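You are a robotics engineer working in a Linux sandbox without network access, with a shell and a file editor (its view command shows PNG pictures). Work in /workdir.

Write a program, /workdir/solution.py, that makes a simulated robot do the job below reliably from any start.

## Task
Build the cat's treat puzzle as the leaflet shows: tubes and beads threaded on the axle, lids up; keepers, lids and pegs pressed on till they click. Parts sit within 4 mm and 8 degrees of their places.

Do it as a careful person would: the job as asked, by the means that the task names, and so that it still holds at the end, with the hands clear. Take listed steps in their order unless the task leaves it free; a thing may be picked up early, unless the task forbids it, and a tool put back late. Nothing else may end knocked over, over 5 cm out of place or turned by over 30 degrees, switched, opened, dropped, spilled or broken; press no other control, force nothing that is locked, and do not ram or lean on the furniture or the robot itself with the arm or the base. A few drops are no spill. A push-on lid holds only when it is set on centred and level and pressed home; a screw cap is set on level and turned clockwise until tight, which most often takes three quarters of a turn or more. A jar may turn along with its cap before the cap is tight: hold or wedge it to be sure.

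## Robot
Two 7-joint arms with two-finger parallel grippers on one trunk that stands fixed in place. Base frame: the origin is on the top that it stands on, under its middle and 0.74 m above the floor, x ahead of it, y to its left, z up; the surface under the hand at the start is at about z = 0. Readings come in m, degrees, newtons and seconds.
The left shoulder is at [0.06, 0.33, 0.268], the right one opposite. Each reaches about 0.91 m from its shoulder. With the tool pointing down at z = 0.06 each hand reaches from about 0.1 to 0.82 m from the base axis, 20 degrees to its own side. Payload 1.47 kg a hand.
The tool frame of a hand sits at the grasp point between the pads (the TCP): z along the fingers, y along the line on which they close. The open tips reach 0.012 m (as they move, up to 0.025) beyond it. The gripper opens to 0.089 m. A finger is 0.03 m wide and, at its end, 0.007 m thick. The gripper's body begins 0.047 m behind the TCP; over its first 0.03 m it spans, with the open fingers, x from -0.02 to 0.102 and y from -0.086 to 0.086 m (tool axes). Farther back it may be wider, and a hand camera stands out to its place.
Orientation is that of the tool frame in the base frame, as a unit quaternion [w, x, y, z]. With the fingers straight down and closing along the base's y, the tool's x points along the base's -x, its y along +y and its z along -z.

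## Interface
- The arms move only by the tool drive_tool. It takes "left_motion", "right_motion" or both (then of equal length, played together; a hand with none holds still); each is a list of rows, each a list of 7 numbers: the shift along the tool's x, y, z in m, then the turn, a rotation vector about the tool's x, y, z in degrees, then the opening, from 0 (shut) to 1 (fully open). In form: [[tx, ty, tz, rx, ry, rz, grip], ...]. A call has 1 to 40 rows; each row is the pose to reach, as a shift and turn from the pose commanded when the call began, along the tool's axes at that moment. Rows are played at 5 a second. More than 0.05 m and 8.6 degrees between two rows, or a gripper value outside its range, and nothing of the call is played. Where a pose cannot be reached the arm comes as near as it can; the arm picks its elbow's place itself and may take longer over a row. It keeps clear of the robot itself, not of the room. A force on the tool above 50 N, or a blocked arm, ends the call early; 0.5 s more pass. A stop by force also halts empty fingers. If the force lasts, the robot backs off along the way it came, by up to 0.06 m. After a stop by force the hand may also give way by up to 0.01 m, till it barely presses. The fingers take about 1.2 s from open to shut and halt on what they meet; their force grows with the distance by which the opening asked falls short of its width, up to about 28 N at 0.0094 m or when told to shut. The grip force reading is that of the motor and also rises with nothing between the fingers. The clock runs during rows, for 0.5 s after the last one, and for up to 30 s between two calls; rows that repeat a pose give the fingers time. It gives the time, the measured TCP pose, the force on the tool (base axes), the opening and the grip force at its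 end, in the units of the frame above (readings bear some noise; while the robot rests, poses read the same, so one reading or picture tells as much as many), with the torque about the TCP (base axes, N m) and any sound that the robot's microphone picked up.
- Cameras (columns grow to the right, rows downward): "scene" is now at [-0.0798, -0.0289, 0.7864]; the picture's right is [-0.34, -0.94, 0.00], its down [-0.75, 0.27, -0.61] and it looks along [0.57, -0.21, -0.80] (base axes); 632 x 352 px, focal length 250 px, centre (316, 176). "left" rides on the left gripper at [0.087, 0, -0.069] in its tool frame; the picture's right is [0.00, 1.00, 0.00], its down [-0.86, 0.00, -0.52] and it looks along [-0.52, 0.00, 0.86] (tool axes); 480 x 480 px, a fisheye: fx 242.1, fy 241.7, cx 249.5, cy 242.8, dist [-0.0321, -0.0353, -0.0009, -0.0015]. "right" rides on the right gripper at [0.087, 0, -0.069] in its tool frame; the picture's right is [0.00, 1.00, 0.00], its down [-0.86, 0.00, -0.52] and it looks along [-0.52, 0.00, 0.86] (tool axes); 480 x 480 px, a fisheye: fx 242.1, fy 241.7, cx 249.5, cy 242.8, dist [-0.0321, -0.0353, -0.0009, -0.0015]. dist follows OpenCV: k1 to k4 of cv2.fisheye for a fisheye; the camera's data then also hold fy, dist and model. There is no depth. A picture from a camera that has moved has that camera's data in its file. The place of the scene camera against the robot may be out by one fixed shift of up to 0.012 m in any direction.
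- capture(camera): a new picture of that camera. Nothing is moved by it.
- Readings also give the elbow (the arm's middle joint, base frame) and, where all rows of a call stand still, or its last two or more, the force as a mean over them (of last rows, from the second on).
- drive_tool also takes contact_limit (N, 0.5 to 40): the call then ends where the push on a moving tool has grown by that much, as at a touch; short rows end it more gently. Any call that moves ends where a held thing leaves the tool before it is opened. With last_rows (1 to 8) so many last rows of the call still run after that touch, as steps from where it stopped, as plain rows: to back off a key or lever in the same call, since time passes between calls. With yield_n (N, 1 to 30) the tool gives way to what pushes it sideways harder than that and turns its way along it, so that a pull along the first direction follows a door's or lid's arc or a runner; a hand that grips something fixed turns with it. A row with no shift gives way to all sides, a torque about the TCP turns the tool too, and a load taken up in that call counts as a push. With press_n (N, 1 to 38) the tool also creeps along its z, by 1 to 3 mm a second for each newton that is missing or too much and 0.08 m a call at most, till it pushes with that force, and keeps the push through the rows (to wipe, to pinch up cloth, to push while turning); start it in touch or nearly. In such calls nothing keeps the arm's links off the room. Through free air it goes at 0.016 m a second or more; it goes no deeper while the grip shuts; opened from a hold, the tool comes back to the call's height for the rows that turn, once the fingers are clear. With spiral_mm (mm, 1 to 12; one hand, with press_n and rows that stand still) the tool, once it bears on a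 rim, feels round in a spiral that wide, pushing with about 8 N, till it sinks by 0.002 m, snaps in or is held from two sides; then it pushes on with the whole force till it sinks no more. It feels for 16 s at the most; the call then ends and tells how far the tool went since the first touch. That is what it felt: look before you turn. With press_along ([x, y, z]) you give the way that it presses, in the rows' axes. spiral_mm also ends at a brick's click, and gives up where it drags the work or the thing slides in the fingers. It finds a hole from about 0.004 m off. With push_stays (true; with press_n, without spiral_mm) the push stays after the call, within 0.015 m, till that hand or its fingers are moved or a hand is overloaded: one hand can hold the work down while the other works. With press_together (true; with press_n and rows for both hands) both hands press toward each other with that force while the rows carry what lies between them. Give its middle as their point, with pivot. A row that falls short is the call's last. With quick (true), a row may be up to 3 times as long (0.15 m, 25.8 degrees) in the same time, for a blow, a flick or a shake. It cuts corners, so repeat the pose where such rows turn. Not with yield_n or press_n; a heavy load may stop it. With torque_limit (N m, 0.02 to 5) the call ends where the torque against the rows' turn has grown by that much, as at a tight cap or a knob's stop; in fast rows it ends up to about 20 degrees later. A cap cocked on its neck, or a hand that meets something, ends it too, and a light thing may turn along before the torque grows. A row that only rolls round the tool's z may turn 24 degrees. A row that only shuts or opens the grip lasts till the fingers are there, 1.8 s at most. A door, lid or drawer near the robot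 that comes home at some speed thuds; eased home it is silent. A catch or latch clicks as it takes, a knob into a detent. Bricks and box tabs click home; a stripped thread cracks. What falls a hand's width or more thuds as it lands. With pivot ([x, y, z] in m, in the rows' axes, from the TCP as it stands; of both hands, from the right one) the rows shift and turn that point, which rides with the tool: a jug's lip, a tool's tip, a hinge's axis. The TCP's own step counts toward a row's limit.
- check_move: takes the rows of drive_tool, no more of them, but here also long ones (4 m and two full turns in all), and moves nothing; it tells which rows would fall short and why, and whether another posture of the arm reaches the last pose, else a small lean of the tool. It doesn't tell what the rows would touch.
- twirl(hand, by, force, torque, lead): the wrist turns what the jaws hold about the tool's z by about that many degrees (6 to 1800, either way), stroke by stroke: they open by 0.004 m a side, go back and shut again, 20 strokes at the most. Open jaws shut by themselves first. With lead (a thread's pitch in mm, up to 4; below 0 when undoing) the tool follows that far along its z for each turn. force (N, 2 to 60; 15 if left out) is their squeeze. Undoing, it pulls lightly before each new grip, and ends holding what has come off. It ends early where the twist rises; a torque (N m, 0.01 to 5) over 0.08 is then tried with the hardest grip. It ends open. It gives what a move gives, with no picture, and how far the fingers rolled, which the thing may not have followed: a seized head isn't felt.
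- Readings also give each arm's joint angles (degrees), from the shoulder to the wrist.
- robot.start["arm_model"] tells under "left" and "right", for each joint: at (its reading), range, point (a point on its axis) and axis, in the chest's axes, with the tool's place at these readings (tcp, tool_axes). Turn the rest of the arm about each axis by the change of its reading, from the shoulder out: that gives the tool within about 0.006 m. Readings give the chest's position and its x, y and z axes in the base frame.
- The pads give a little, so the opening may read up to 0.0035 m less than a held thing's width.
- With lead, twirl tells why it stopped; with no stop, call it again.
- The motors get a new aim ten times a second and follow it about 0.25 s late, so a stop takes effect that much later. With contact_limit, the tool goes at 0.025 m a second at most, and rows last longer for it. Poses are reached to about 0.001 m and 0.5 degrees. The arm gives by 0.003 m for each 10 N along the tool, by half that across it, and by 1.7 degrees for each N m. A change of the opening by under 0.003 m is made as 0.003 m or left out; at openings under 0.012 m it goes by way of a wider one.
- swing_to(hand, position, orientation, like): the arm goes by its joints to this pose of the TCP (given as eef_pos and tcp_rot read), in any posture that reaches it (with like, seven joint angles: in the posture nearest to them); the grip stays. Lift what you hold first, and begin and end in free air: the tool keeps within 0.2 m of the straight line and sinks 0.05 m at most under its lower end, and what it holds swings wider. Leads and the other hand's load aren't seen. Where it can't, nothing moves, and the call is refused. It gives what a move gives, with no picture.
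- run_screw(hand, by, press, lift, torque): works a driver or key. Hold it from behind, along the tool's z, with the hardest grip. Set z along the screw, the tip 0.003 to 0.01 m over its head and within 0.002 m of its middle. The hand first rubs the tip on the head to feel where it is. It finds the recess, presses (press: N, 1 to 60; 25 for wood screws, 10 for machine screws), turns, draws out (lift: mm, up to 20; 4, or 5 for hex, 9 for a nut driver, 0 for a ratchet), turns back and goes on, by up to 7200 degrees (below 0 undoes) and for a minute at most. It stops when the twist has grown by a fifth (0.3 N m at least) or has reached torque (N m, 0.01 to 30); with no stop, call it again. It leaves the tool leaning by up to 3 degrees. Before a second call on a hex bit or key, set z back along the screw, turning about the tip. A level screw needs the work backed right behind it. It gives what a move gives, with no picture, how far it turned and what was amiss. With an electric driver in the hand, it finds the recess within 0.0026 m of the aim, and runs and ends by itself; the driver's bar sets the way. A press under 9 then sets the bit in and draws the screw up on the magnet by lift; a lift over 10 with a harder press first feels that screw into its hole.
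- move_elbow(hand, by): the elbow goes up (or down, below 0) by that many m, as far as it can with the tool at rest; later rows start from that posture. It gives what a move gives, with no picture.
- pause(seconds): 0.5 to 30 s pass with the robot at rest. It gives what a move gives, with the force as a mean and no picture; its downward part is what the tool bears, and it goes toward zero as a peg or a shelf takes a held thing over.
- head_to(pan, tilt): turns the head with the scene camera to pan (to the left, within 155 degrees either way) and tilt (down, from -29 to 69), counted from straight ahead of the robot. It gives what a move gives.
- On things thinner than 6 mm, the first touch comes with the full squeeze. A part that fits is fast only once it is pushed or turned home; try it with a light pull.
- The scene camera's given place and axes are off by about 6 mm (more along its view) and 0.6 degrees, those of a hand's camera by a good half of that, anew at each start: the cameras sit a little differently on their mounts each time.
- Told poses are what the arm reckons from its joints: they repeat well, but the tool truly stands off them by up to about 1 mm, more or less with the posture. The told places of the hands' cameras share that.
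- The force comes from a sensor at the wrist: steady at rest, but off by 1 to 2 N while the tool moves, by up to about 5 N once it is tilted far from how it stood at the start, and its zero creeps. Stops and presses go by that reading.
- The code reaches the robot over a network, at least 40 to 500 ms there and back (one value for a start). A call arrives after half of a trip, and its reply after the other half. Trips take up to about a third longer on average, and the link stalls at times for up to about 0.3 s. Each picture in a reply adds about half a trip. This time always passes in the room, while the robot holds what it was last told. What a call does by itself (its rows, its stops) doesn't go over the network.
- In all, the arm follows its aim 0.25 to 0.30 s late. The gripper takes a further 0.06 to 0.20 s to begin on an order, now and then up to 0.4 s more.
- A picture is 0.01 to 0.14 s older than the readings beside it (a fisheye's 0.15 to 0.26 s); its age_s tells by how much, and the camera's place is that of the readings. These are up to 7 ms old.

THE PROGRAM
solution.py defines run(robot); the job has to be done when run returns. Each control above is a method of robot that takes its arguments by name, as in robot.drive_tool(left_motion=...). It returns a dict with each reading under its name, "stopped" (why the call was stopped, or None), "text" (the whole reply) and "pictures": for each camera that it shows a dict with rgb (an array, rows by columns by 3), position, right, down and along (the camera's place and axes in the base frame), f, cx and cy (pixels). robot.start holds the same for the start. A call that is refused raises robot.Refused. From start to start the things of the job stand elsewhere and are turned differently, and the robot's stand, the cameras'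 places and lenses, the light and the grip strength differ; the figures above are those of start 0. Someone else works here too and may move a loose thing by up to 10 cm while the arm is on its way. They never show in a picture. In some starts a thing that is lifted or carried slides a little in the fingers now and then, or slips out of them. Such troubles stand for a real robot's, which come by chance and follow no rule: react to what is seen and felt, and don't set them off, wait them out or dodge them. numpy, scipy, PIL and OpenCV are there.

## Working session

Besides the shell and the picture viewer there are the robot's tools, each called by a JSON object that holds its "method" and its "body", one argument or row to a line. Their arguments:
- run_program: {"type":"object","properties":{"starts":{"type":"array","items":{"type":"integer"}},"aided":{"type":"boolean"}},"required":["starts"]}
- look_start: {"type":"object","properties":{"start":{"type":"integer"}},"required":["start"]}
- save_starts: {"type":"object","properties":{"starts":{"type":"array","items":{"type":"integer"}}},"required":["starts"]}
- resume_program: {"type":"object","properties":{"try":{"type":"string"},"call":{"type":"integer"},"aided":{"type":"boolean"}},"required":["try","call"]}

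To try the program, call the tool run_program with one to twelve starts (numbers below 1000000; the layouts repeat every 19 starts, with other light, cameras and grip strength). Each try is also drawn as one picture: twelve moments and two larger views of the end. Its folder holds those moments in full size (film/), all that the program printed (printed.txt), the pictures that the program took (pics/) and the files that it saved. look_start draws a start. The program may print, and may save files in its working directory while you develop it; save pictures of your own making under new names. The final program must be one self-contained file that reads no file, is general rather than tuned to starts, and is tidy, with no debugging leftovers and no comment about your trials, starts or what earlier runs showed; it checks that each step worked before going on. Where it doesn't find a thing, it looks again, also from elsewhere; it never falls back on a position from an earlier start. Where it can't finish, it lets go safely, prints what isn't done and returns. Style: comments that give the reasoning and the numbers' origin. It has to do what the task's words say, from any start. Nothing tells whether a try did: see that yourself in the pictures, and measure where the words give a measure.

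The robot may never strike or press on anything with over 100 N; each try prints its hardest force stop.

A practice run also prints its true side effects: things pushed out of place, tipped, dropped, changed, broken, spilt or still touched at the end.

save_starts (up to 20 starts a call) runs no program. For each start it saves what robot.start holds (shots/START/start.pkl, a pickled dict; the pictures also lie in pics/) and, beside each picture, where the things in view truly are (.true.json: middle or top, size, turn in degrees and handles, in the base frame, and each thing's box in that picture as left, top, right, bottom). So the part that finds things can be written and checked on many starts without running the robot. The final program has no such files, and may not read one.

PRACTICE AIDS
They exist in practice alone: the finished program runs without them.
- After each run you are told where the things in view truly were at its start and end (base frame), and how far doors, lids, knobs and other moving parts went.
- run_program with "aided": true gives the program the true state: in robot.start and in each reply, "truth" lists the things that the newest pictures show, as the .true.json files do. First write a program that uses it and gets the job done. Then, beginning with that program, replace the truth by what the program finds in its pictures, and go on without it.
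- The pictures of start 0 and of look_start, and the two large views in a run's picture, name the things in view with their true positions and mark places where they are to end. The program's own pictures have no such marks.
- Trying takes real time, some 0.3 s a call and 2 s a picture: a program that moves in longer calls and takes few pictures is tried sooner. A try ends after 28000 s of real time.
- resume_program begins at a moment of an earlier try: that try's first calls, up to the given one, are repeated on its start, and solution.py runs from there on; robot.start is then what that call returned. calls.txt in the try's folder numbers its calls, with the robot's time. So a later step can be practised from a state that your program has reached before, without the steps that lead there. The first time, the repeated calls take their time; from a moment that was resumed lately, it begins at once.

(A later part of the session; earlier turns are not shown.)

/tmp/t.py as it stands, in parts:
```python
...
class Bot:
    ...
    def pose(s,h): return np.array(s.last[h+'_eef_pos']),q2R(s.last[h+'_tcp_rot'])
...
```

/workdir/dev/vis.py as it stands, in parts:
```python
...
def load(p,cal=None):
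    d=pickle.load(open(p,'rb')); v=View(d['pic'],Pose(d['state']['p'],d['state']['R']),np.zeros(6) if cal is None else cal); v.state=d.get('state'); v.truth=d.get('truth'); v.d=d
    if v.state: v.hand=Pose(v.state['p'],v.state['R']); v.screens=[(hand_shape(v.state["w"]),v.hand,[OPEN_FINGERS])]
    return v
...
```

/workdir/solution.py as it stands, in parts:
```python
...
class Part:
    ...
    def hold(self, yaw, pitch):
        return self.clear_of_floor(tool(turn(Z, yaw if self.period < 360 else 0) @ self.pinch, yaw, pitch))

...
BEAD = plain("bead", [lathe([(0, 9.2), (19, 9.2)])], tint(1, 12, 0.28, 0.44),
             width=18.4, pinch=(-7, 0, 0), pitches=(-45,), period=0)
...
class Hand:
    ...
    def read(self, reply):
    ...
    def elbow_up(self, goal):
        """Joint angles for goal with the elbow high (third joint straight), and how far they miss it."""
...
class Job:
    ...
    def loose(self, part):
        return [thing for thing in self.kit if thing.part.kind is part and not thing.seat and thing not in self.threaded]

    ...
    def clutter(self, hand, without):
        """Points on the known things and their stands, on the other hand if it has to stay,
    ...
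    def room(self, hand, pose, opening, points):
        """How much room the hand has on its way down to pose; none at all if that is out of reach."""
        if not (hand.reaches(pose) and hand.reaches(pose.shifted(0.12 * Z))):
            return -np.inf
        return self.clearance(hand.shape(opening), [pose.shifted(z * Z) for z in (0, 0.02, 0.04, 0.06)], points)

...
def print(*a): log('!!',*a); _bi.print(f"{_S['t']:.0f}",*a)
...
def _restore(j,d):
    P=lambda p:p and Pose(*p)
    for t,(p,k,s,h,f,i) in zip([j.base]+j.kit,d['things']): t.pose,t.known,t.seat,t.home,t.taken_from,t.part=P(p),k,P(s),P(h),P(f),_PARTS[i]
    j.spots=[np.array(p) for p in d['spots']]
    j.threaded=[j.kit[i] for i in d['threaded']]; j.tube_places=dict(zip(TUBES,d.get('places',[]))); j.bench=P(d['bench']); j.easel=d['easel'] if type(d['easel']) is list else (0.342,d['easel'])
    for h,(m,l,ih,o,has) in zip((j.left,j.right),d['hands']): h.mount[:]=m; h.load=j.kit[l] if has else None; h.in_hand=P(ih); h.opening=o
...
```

```bash
cd /workdir/runs; for r in 022_start19 023_start19 023_start25; do echo $r; awk '/STEP 9 /,/STEP 10 /' $r/log.txt | grep -E "move_elbow|swing_to|grip|STOP" | head -7 | cut -c1-150; done; grep -h "blocked" 023_start19/log.txt | head -1; cd ../dev; cat > t55.py <<'E'
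import os,sys,glob,pickle
os.chdir('/tmp/fk'); exec(open('/workdir/solution.py').read())
for run_ in ('023_start19','023_start16'):
  class R: start=pickle.load(open(f'/workdir/shots/0/start.pkl','rb'))
  for step in (9,11):
    d=pickle.load(open(glob.glob(f'/workdir/runs/{run_}/ck{step:02d}_*')[0],'rb')); R.start.update(d['start'])
    j=Job(R); _restore(j,d); h=j.right
    for t in j.loose(BEAD):
        pts=j.clutter(h,t); out=[]
        for yaw in (-120,-90,-75,-60,-30,0,30,60,90):
            p=t.pose*BEAD.hold(yaw-t.pose.yaw,-45); out.append(f"{yaw}:{j.room(h,p,0.036,pts)*1000:.0f}/{h.elbow_up(p)[0][5]:.0f}")
        _bi.print(step,t.pose.p*1000,*out)
E
python t55.py
```

```text
022_start19
   341 c194    move_elbow right 0.030160309447382683 [ -12.   34.  -20.  106.   96.   29. -111.]
   348 c199     grip 0.000 w 0.0188 F [ 0.2  0.3 -0.3] J [ -14   40  -19  104  104   30 -118]
   382 c216     grip 0.030 w 0.0308 F [ 0.2 -0.8 -1. ] J [ 54  25   7 119  93  25  55]
023_start19
   352 c194     grip 0.000 w 0.0188 F [ 0.2  0.4 -0.2] J [ -23   39   -8  104  100   24 -120]
   367 c198    move_elbow right 0.09577659404431299 [ -2.  51.  65. 110. 153. -16. -36.]
   387 c213     grip 0.030 w 0.0308 F [ 0.2 -0.6 -1. ] J [ 11  54  60  99 151 -18 -30]
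023_start25
   395 c202     grip 0.000 w 0.0187 F [0.4 0.4 0.2] J [ -27   38   -3  104  100   22 -121]
   401 c203    STOP stopped in row 29 (right hand): the held thing left the tool; the comm None drive<follow<travel<thread<thread_bead
   408 c205    STOP stopped in row 18 (right hand): the arm was blocked (upper arm on some None drive<follow<travel<sight_axle<thread_bead
   411 c207    STOP stopped in row 4 (right hand): the arm was blocked (upper arm on somet None drive<follow<straighten<travel<sight_axle<thread_bead
   413 c208    STOP stopped in row 3 (right hand): the arm was blocked (upper arm on somet None drive<follow<straighten<travel<sight_axle<thread_bead
   414 c209    STOP stopped in row 3 (right hand): the arm was blocked (upper arm on somet None drive<follow<straighten<travel<sight_axle<thread_bead
   415 c210    STOP stopped in row 3 (right hand): the arm was blocked (upper arm on somet None drive<follow<straighten<travel<sight_axle<thread_bead
   393 c215    STOP stopped in row 19 (right hand): the arm was blocked (upper arm on some None drive<follow<travel<pick<take_by<take<thread_tube
9 [ 645.7 -639.7    8. ] -120:12/80 -90:20/49 -75:19/36 -60:15/24 -30:-inf/-24 0:20/21 30:19/46 60:16/75 90:-inf/103
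9 [ 641.6 -579.7    8. ] -120:6/80 -90:11/52 -75:10/40 -60:9/28 -30:2/-28 0:21/18 30:9/41 60:12/67 90:-inf/102
11 [ 641.6 -579.7    8. ] -120:6/80 -90:11/52 -75:10/40 -60:9/28 -30:2/-28 0:24/18 30:26/41 60:21/67 90:-inf/102
9 [ 634.8 -585.2    8. ] -120:8/79 -90:11/51 -75:9/39 -60:8/28 -30:3/-29 0:21/18 30:7/41 60:14/67 90:-inf/104
9 [ 634.8 -645.2    8. ] -120:14/78 -90:20/48 -75:18/36 -60:14/23 -30:6/-25 0:21/21 30:18/46 60:18/75 90:-inf/103
11 [ 634.8 -645.2    8. ] -120:34/78 -90:30/48 -75:30/36 -60:24/23 -30:32/-25 0:36/21 30:25/46 60:25/75 90:-inf/103
```

```bash
cd /workdir/runs; echo 19; awk '$1>=690 && $1<=760' 023_start19/log.txt | grep -v " pic " | cut -c1-190; echo 22; awk '$1>=785 && $1<=852' 023_start22/log.txt | grep -v " pic " | cut -c1-190;  awk '$1>=530 && $1<=556' 023_start22/log.txt | grep -v " pic " | cut -c1-190
```

```text
19
   695 c393       truth axle [0.507, -0.231, 0.245] yaw -168.0 tilt 18
   695 c393       truth orange treat tube [0.442, -0.245, 0.203] yaw 12.0 tilt 17
   695 c393       truth green treat tube [0.513, -0.23, 0.226] yaw 11.0 tilt 15
   695 c393       truth purple treat tube [0.479, -0.226, 0.035] yaw -155.0 tilt 90
   695 c393       truth spacer bead [0.544, -0.224, 0.256] yaw -77.0 tilt 107
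   695 c393       truth spacer bead [0.472, -0.239, 0.233] yaw -76.0 tilt 107
   695 c393     fit seek_base base d [ 0.6 -1.  -0.5] [0.  0.  0.8] m 0.90 vs truth [-0.5  1.5 -1.  -0.2]
   703 c397       truth axle [0.491, -0.209, 0.177] yaw -71.0 tilt 14
   703 c397       truth orange treat tube [0.516, -0.283, 0.175] yaw 109.0 tilt 14
   703 c397       truth green treat tube [0.492, -0.213, 0.158] yaw 108.0 tilt 16
   703 c397       truth spacer bead [0.479, -0.173, 0.167] yaw 18.0 tilt 76
   703 c397       truth spacer bead [0.502, -0.244, 0.185] yaw 18.0 tilt 76
   703 c397     load threaded axle slid [0. 0. 0.] refit [ 0.9 -1.2 -0.9] m 0.17 tilt 16 vs truth [ 0.8 -1.   0.2  1. ]
   703 c397     fit check_base base d [-0.2 -0.2  0. ] [0.  0.  0.1] m 0.99 vs truth [-0.6  1.3 -0.5 -0.2]
   708 c399    STOP stopped in row 10 (right hand): the force on the tool changed by as mu None drive<touch<lower<hang_axle
   708 c399     touch lower<hang_axle short 31.9 [ 492.1 -213.   142.2] F [ 0.6 -0.1 -1. ]
   709 c401       truth axle [0.49, -0.208, 0.149] yaw -72.0 tilt 13
   709 c401       truth orange treat tube [0.515, -0.282, 0.145] yaw 108.0 tilt 12
   709 c401       truth green treat tube [0.492, -0.212, 0.13] yaw 108.0 tilt 14
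   709 c401       truth spacer bead [0.478, -0.172, 0.14] yaw 18.0 tilt 78
   709 c401       truth spacer bead [0.502, -0.243, 0.157] yaw 18.0 tilt 78
   709 c401     load threaded axle slid [0. 0. 0.] refit [ 1.4 -3.2 -0.4] m 0.19 tilt 14 vs truth [ 0.3 -0.8  0.1  0.8]
   715 c404    STOP stopped in row 11 (right hand): the force on the tool changed by as mu None drive<touch<lower<hang_axle
   715 c404     touch lower<hang_axle short 29.9 [ 493.3 -213.7  140.2] F [ 0.4  0.  -1.5]
   716 c406       truth axle [0.491, -0.209, 0.147] yaw -71.0 tilt 12
   716 c406       truth orange treat tube [0.517, -0.283, 0.142] yaw 109.0 tilt 11
   716 c406       truth green treat tube [0.493, -0.213, 0.128] yaw 108.0 tilt 13
   716 c406     load threaded axle slid [0. 0. 0.] refit [ 1.5 -3.7 -0.1] m 0.22 tilt 13 vs truth [ 0.6 -0.5  0.2  1. ]
   723 c409    STOP stopped in row 12 (right hand): the force on the tool changed by as mu None drive<touch<lower<hang_axle
   723 c409     touch lower<hang_axle short 27.9 [ 492.8 -212.6  138.2] F [ 0.5  0.  -1.6]
   724 c411       truth orange treat tube [0.516, -0.282, 0.137] yaw 109.0 tilt 10
   724 c411       truth green treat tube [0.492, -0.212, 0.125] yaw 108.0 tilt 12
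   724 c411       truth spacer bead [0.479, -0.172, 0.137] yaw 18.0 tilt 80
   724 c411     load threaded axle slid [0. 0. 0.] refit [-0.4  3.7  0.5] m 0.16 tilt 12 vs truth [ 0.8 -0.5  0.7  0.6]
   731 c414    STOP stopped in row 14 (right hand): the force on the tool changed by as mu None drive<touch<lower<hang_axle
   731 c414     touch lower<hang_axle short 23.7 [ 491.5 -212.5  134. ] F [ 0.5 -0.1 -1.2]
   732 c416       truth axle [0.49, -0.209, 0.142] yaw -71.0 tilt 9
   732 c416       truth orange treat tube [0.515, -0.282, 0.133] yaw 109.0 tilt 9
   732 c416       truth green treat tube [0.491, -0.212, 0.122] yaw 108.0 tilt 10
   732 c416     load threaded axle slid [0. 0. 0.] refit [ 0.9 -1.5  0.1] m 0.22 tilt 10 vs truth [ 0.2 -0.1  0.9  1. ]
   734 c417      steer [ 491.2 -212.4  133.3] lag [ 0.3 -0.1 -1.5] F [ 0.8 -0.3  1. ] M [ 3.3  2.1 -0.4]
   735 c418      steer [ 490.4 -212.4  130.9] lag [ 0.4 -0.2 -1.3] F [ 1.  -0.2  1.3] M [ 3.5  2.  -0.7]
   737 c419      steer [ 489.8 -212.9  128.7] lag [ 0.8  0.1 -1.3] F [0.7 0.  0.3] M [ 2.4  1.3 -0.6]
   738 c420      steer [ 491.  -212.4  126.8] lag [ 0.4  0.  -1.6] F [0.8 0.1 0.3] M [ 2.   1.8 -0.6]
   739 c421      steer [ 491.3 -211.9  124. ] lag [ 0.3 -0.4 -1. ] F [ 0.4 -0.1  0.4] M [ 2.4  1.3 -0.3]
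   741 c422      steer [ 490.8 -212.8  121.8] lag [-0.1  0.1 -1. ] F [1.1 0.2 0.1] M [ 2.1  1.7 -0.4]
   742 c423      steer [ 490.6 -212.4  119.7] lag [ 0.4  0.1 -1.1] F [ 0.8 -0.1 -0.1] M [ 2.2  1.8 -0.2]
   743 c424      steer [ 490.5 -212.   117.8] lag [ 0.9 -0.2 -1.4] F [ 0.5 -0.4  0.2] M [ 2.4  1.3 -0.1]
   745 c425      steer [ 491.6 -212.6  117.2] lag [ 0.2  0.2 -3. ] F [-0.6 -0.4  3.4] M [1.8 1.  0.1]
   746 c426      steer [ 491.8 -212.5  117. ] lag [-1.1  0.  -5. ] F [-0.4 -0.3  6.6] M [2.2 1.  0. ]
   747 c427      steer [ 491.7 -211.7  116.6] lag [-2.2 -0.9 -6.8] F [ 0.1 -0.1  8.5] M [ 2.6  1.6 -0.2]
   749 c428      steer [ 490.9 -212.   117.2] lag [ 0.8  0.3 -0.6] F [ 0.6 -0.2 -0.7] M [ 0.4  1.  -0.2]
   750 c429     grip 0.054 w 0.0547 F [ 0.7  0.  -0.2] J [ 28   5 -12 131   1  45 -95]
   753 c432       truth axle [0.492, -0.213, 0.125] yaw -71.0 tilt 0
   753 c432       truth orange treat tube [0.516, -0.285, 0.104] yaw 109.0 tilt 1
   753 c432       truth green treat tube [0.492, -0.213, 0.104] yaw 109.0 tilt 1
   753 c432       truth spacer bead [0.479, -0.176, 0.124] yaw 19.0 tilt 90
   753 c432       truth spacer bead [0.504, -0.249, 0.124] yaw 19.0 tilt 90
   753 c432     fit check_base base d [0. 0. 0.] [ 0.  0. -0.] m 1.00 vs truth [-0.6  1.3 -0.5 -0.2]
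   753 c432     fit check threaded axle d [-0.8  1.7  0. ] [0.  0.  0.3] m 0.61 vs truth [-0.8  0.8  0.1  0.1]
   753 c432 STEP 17 space_tubes
   759 c435     fit check_base base d [ 0.1 -0.3  0. ] [0.  0.  0.1] m 0.99 vs truth [-0.5  1.  -0.5 -0.1]
   759 c435     fit space_tubes threaded axle d [-4.1  1.   0.7] [-0.8  2.5 -0. ] m 0.95 vs truth [-2.1  0.5  0.8 -0.1]
   759 c435     fit space_tubes threaded axle d [0.9 1.  0. ] [ 0.4 -1.3 -0. ] m 0.99 vs truth [ 0.  -0.5  0.1 -0.1]
   759 c435     fit space_tubes threaded axle d [0. 0. 0.] [0. 0. 0.] m 0.00 vs truth [ 0.2 -1.2  0.1 -0.1]
   759 c435 !! space_tubes: the purple tube is not to be seen on the axle
   760 c437     fit check_base base d [0.  0.1 0. ] [ 0.  0. -0.] m 1.00 vs truth [-0.5  1.1 -0.5 -0.1]
   760 c437     fit space_tubes threaded axle d [-4.1  1.   0.6] [-0.8  2.4 -0. ] m 0.95 vs truth [-2.1  0.6  0.7 -0.1]
   760 c437     fit space_tubes threaded axle d [0.9 1.  0. ] [ 0.4 -1.3 -0. ] m 0.99 vs truth [ 0.1 -0.4  0.1 -0.1]
   760 c437     fit space_tubes threaded axle d [0. 0. 0.] [ 0.  0. -0.] m 0.00 vs truth [ 0.2 -1.1  0.1 -0.1]
   760 c437 !! space_tubes: the purple tube is not to be seen on the axle
22
   785 c462     grip 0.054 w 0.0536 F [ 0.1 -0.2  0.4] J [ 16   2  -5 135   0  44 -81]
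   788 c465       truth axle [0.481, -0.246, 0.125] yaw -88.0 tilt 0
   788 c465       truth orange treat tube [0.484, -0.32, 0.104] yaw 92.0 tilt 2
   788 c465       truth green treat tube [0.481, -0.245, 0.104] yaw 92.0 tilt 1
   788 c465       truth purple treat tube [0.479, -0.169, 0.104] yaw 92.0 tilt 2
   788 c465       truth spacer bead [0.482, -0.283, 0.124] yaw -178.0 tilt 90
   788 c465       truth spacer bead [0.479, -0.207, 0.124] yaw 2.0 tilt 90
   788 c465     fit check_base base d [0.1 0.2 0. ] [0. 0. 0.] m 1.00 vs truth [-0.5 -0.2 -0.5 -0.4]
   788 c465     fit check threaded axle d [0.2 0.9 0. ] [0.  0.  0.7] m 0.70 vs truth [-0.3  1.3  0.1  0.4]
   788 c465 STEP 17 space_tubes
   793 c468     fit check_base base d [0.3 0.1 0. ] [0. 0. 0.] m 1.00 vs truth [-0.3 -0.  -0.5 -0.3]
   793 c468     fit space_tubes threaded axle d [-1.8 -0.6  0.6] [-0.   1.5  0. ] m 0.91 vs truth [-1.  -0.1  0.7 -0.3]
   793 c468     fit space_tubes threaded axle d [ 2.6 -1.   0.2] [ 0.1 -2.   0. ] m 1.00 vs truth [ 0.9 -0.6  0.3 -0.3]
   793 c468     fit space_tubes threaded axle d [-3.3  1.7  0.1] [-0.   1.6  0. ] m 0.69 vs truth [-2.3  2.2  0.2 -0.3]
   793 c468 STEP 18 fit_keeper 
   800 c472     fit check keeper d [-1.1  0.3  0. ] [0.  0.  0.1] m 0.96 vs truth [-0.6  0.4 -0.8  0.5]
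   804 c474    STOP stopped in row 6 (right hand): the force on the tool changed by as muc None drive<touch<close_on<pick<take_by<take<fit_keeper
   804 c474     touch close_on<pick<take_by< short 10.0 [ 444.9 -565.2   42.5] F [-0.8 -0.4  1.9]
   804 c474 !! fit_keeper: the fingers met something on the way down to the keeper
   815 c481     find keeper 0.92 [-0.1  0.  -0.8 -0.6] 0.91 [-0.1  0.  -0.8 -0.7] 0.91 [-0.1  0.  -0.8 -0.7]
   815 c481     find keeper#1 0.42 [10.4  1.8 15.3  0.8] 0.42 [-9.5  3.6 15.3 10.5]
   815 c481     find keeper#2 0.83 [ 0.   1.1  3.3 -1.1] 0.83 [-0.1  1.1  3.3 -0.9] 0.82 [-0.1  0.9  3.3 -1.1]
   815 c481     find keeper#3 0.54 [-0.1  0.  -0.7 -0.8] 0.53 [-0.1  0.  -0.7 -0.7] 0.53 [-0.1 -0.  -0.7 -0.8]
   815 c481    identified keeper [ 444.9 -565.     8. ] 89
   835 c489     find keeper 0.94 [ 0.2  0.2 -0.8 -0. ] 0.89 [ 0.2  0.2 -0.8  0.1] 0.89 [ 0.2  0.2 -0.8  0.1]
   835 c489     find keeper#1
   835 c489     find keeper#2 0.65 [ 0.4  0.5  3.3 -0.2] 0.65 [ 0.4  0.5  3.3 -0.1]
   835 c489     find keeper#3 0.52 [ 0.2  0.2 -0.7  0.1] 0.52 [ 0.2  0.2 -0.7  0.2]
   835 c489    identified keeper [ 445.2 -564.8    8. ] 90
   848 c493     fit check keeper d [-0.6  0.3  0. ] [0.  0.  0.1] m 0.98 vs truth [-0.3  0.6 -0.8  0.1]
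   851 c495    STOP stopped in row 6 (right hand): the force on the tool changed by as muc None drive<touch<close_on<pick<take_by<take<fit_keeper
   851 c495     touch close_on<pick<take_by< short 10.4 [ 444.6 -565.3   42.9] F [-0.7 -0.4  2.1]
   851 c495 !! fit_keeper: the fingers met something on the way down to the keeper
   540 c316     find bead 0.41 tilt 90 [-0.7 -0.1  0.5  0. ] 0.41 tilt 90 [-0.7 -0.1  0.5  0. ]
   540 c316     find bead#1 1.00 tilt 90 [  0.3  -0.    0.2 -89.5] 1.00 tilt 90 [  0.3  -0.    0.2 -89.5]
   540 c316    identified bead#1 [ 564.3 -572.     8. ] -8
   546 c320     fit check bead#1 d [-0.2  0.1  0. ] [ 0.   0.  -0.2] m 1.00 tilt 90 vs truth [  0.1   0.    0.2 -89.7]
   549 c322     touch close_on<pick<take_by< short -0.4 [ 557.3 -570.8   34.1] F [-0.1  0.2  0.4]
   551 c323     grip 0.000 w 0.0232 F [-0.1  0.2  0.4] J [-43  33  19 108 -15  41  -7]
   553 c324     grip 0.036 w 0.036 F [-0.1  0.3  0.3] J [-43  33  19 108 -15  41  -7]
   553 c324 !! thread_bead: the fingers didn't close on the bead
```

```bash
cd /workdir/dev; wc -l core.py parts.py motion.py job.py dbg.py; cat motion.py
```

```text
  424 core.py
  168 parts.py
  224 motion.py
  810 job.py
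   98 dbg.py
 1724 total


# ---------------------------------------------------------------- the hands

FULL_OPENING = 0.0887
DOWN = np.diag([1.0, -1.0, -1.0])
# The hand camera's place and line of sight in the tool's frame; pitched by OVERHEAD it looks straight down.
CAMERA, SIGHT, OVERHEAD = np.array([0.087, 0, -0.069]), unit(np.array([-0.52, 0, 0.855])), -31


class Mishap(Exception):
    """Something went wrong that another attempt may put right."""


def tool(p, yaw, pitch=0.0):
    """A hand pointing down, its camera side towards yaw; pitch leans the fingers away from the camera."""
    return Pose(p, turn(Z, yaw) @ turn(Y, pitch) @ DOWN)


def looking(at, distance, yaw, pitch=OVERHEAD):
    R = tool(at, yaw, pitch).R
    return Pose(at - R @ (SIGHT * distance + CAMERA), R)


def heading(pose):
    """The yaw of tool(), read from the line on which the fingers close."""
    return np.degrees(np.arctan2(pose.R[0, 1], -pose.R[1, 1]))


def fingertips(opening):
    """The fingers' four end corners. They swing on links 55 mm long: 12 mm beyond the TCP when open, 24 when shut."""
    reach = np.sqrt(0.055 ** 2 - (opening / 2 - 0.0089) ** 2) - 0.030
    return np.array([(x, y * opening / 2, reach) for x in (-0.015, 0.015) for y in (-1, 1)])


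def hand_shape(opening):
    """Body, fingers and knuckles in the tool's frame, a little larger than they look from the camera."""
    inner, end = opening / 2 / MM + 1.2, fingertips(opening)[0, 2] / MM
    solids = [box((-25, 35), (-70, 70), (-75, -49))]
    for side in (-1, 1):
        solids.append(Solid([(x, side * (inner + y), end + z) for x in (-17, 17)
                             for y, z in ((0, 1), (7, 1), (12, -20), (15, -45), (0, -60))]))
        solids.append(Solid([(x, side * y, z) for x in (-19, 19)
                             for y, z in ((inner, end - 36), (inner + 18, end - 36), (inner + 42, -50), (5, -55))]))
    return solids


OPEN_FINGERS = Patch([box((-13.6, 15.3), (side * 44.35, side * 52), (-26, 10)) for side in (-1, 1)], darkness, lit=-10)
CAMERA_AND_WRIST = [box((35, 102), (-30, 30), (-110, -47)), box((-30, 35), (-55, 55), (-110, -75)),
                    lathe([(-240, 48), (-110, 48)])]


class Hand:
    def __init__(self, robot, side, rest):
        self.robot, self.side, self.rest = robot, side, rest
        self.model = robot.start["arm_model"][side]
        self.chest = np.array(robot.start["chest position"])
        self.shoulder = self.chest + self.model["point"][1]
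        self.mount = np.zeros(6)
        self.load, self.in_hand, self.clicked = None, None, False
        self.read(robot.start)
        self.opening = min(self.width, FULL_OPENING)
        self.aim = self.pose

    def read(self, reply):
        w, *xyz = reply[self.side + "_tcp_rot"]
        self.pose = Pose(reply[self.side + "_eef_pos"], Rotation.from_quat([*xyz, w]).as_matrix())
        self.force = np.array(reply[self.side + "_wrist_force"])
        self.width = reply[self.side + "_gripper_width"]
        self.elbow = np.array(reply[self.side + "_elbow"])
        # Passing over the shoulder can leave its first and third joints half a turn round, near the first one's stop.
        self.twisted = abs(reply[self.side + "_joint angles"][2]) > 80
        self.reply = reply
        self.clicked |= reply.get("heard") == "snap"
        if self.load:
            self.load.pose = self.pose * self.in_hand
            # The pads give by up to 3.5 mm, so only a narrower reading means that the part is gone.
            if self.width < self.load.part.width - 0.006 or "left the tool" in (reply["stopped"] or ""):
                lost, self.load = self.load, None
                lost.known = False
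                raise Mishap(f"the {lost.part.name} slipped out of the fingers")
        return reply

    def shape(self, opening=None):
        return hand_shape(opening or max(self.width, self.opening)) + CAMERA_AND_WRIST

    def calm(self):
        """The arm creeps on after a move, and a picture is up to 0.26 s older than the place it is given."""
        self.read(self.robot.pause(seconds=0.7))

    def picture(self):
        view = View(self.robot.capture(camera=self.side)["pictures"][self.side], self.pose, self.mount)
        view.screens.append((hand_shape(self.width), self.pose, [OPEN_FINGERS]))
        return view

    def kinematics(self, joints):
        """The tool's pose, and each joint's point and axis, at these joint angles."""
        chain, points, axes = Pose(self.chest), [], []
        for point, axis, by in zip(self.model["point"], self.model["axis"], joints - self.model["at"]):
            points.append(chain * point)
            axes.append(chain.R @ axis)
            spin = turn(unit(np.array(axis)), by)
            chain = chain * Pose(point - spin @ point, spin)
        hand = Pose(self.model["tcp"], nearest_rotation(np.array(self.model["tool_axes"]).T))
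        return chain * hand, np.array(points), np.array(axes)

    def elbow_up(self, goal):
        """Joint angles for goal with the elbow high (third joint straight), and how far they miss it."""
        joints = np.array([0.0, 10, 0, 90, 0, 80, 0])
        low, high = np.array(self.model["range"]).T
        moving = [0, 1, 3, 4, 5, 6]
        for _ in range(60):
            pose, points, axes = self.kinematics(joints)
            miss = np.r_[goal.p - pose.p, 0.3 * Rotation.from_matrix(goal.R @ pose.R.T).as_rotvec()]
            if np.linalg.norm(miss) < 1e-4:
                break
            rates = np.r_[np.cross(axes, pose.p - points).T, 0.3 * axes.T][:, moving]
            step = np.linalg.solve(rates.T @ rates + 2e-4 * np.eye(6), rates.T @ miss)
            joints[moving] += np.degrees(step) * min(1, 0.3 / abs(step).max())
            joints = np.clip(joints, low, high)
        return joints, np.linalg.norm(miss)

    def reaches(self, goal):
        """With 15 mm to spare, and short of the ends of the elbow's and the wrist's ranges."""
        joints, miss = self.elbow_up(goal.shifted(0.015 * unit((goal.p - self.shoulder) * (1, 1, 0))))
        return miss < 5e-4 and joints[3] < 170 and abs(joints[6]) < 160

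    def nearest(self, pose):
        """pose, drawn towards the middle of the arm's range until it is in reach."""
        for _ in range(20):
            if self.reaches(pose):
                break
            pose = pose.shifted(0.02 * unit((self.shoulder + 0.4 * X - pose.p) * (1, 1, 0)))
        return pose

    def roll(self, pose):
        """The heading, counted from the direction in which the arm reaches out."""
        x, y, _ = pose.p - self.shoulder
        return wrap(heading(pose) - np.degrees(np.arctan2(y, x)))

    def bearing(self, pose):
        """The heading, counted so that it never jumps within the wrist's range."""
        x, y, _ = pose.p - self.shoulder
        return np.degrees(np.arctan2(y, x)) + self.roll(pose)

    def path(self, start, goal, step):
        """Poses on a straight line. The hand turns about the vertical, which keeps a load upright. Where its pitch
        changes anyway, it rolls about itself instead, which keeps the wrist from swinging out of reach."""
        by = self.bearing(goal) - self.bearing(start)
        lean = Rotation.from_matrix(goal.R @ start.R.T @ turn(Z, -by)).as_rotvec(degrees=True)
        if np.linalg.norm(lean) < 10:
            def turned(k):
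                return turn(Z, by * (k - 1)) @ turn(lean, k) @ turn(Z, by) @ start.R
        else:
            lean = Rotation.from_matrix(goal.R @ turn(Z, by) @ start.R.T).as_rotvec(degrees=True)

            def turned(k):
                return turn(lean, k) @ start.R @ turn(Z, -by * k)
        swept = Rotation.from_matrix([turned(k + 0.01) @ turned(k).T for k in (0, 0.5, 1)]).magnitude().max() / 0.01
        count = int(max(1, np.ceil(np.linalg.norm(goal.p - start.p) / step), np.ceil(np.degrees(swept) / 8)))
        return [Pose(start.p + (goal.p - start.p) * k, turned(k)) for k in np.arange(1, count + 1) / count]

    def drive(self, poses, **options):
        rows = [self.aim.inverse() * pose for pose in poses]
        rows = [[*row.p, *Rotation.from_matrix(row.R).as_rotvec(degrees=True), self.opening / FULL_OPENING] for row in rows]
        self.aim = poses[-1]
        return self.read(self.robot.drive_tool(**{self.side + "_motion": np.array(rows).tolist()}, **options))

    def follow(self, stations, step=None):
        """Through free air; returns whether the hand got to the last of the stations."""
        step = step or (0.03 if self.load else 0.045)
        poses = [self.pose]
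        for station in stations:
            poses += self.path(poses[-1], station, step)
        self.aim = self.pose
        for first in range(1, len(poses), 40):
            if self.drive(poses[first:first + 40])["stopped"]:
                raise Mishap(f"the {self.side} arm was stopped on its way")
        return self.is_at(stations[-1], 0.006)

    def is_at(self, goal, within):
        """A turn counts by how far it moves the wrist, 0.12 m away."""
        miss = self.pose.inverse() * goal
        return max(np.linalg.norm(miss.p), 0.12 * Rotation.from_matrix(miss.R).magnitude()) < within

    def move(self, *goals, step=None):
        """Each goal is held for a row, so that no corner is cut."""
        if not self.follow([goal for goal in goals for _ in range(2)], step):
            raise Mishap(f"the {self.side} arm fell short")

    def touch(self, goal, step=0.003):
        """Slowly towards goal. Returns how far short of it the hand met something."""
        self.aim = self.pose
        way = unit(goal.p - self.pose.p)
        self.drive(self.path(self.pose, goal, max(step, np.linalg.norm(goal.p - self.pose.p) / 38)) + [goal], contact_limit=4)
        self.aim = self.pose
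        return (goal.p - self.pose.p) @ way

    def steer(self, aim):
        """A step in touch with something, where the arm stays behind its aim. The last rows give a mean force."""
        self.drive(self.path(self.aim, aim, 0.004) + [aim] * 2)

    def grip(self, opening):
        self.opening = opening
        self.drive([self.aim] * 2)

    def swing(self, goal):
        x, y, z, w = Rotation.from_matrix(goal.R).as_quat()
        self.read(self.robot.swing_to(hand=self.side, position=goal.p.tolist(), orientation=[w, x, y, z],
                                      like=self.elbow_up(goal)[0].tolist()))
        self.aim = self.pose

    def straighten(self):
        """Back to the posture with the elbow high. The hand strays on the way, so this is done well above everything."""
        x, y, z = self.pose.p
        high = self.nearest(Pose((max(x, 0.48), y, 0.33), self.pose.R))
        self.follow([self.pose.shifted(max(0.3 - z, 0) * Z), high])
        self.swing(high)

    def raise_elbow(self):
        """Left to itself the elbow sinks sideways, which makes the arm soft and brings it near the easel."""
        sunk = self.kinematics(self.elbow_up(self.pose)[0])[1][3, 2] - self.elbow[2]
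        if sunk > 0.02:
            self.read(self.robot.move_elbow(hand=self.side, by=float(sunk)))
```

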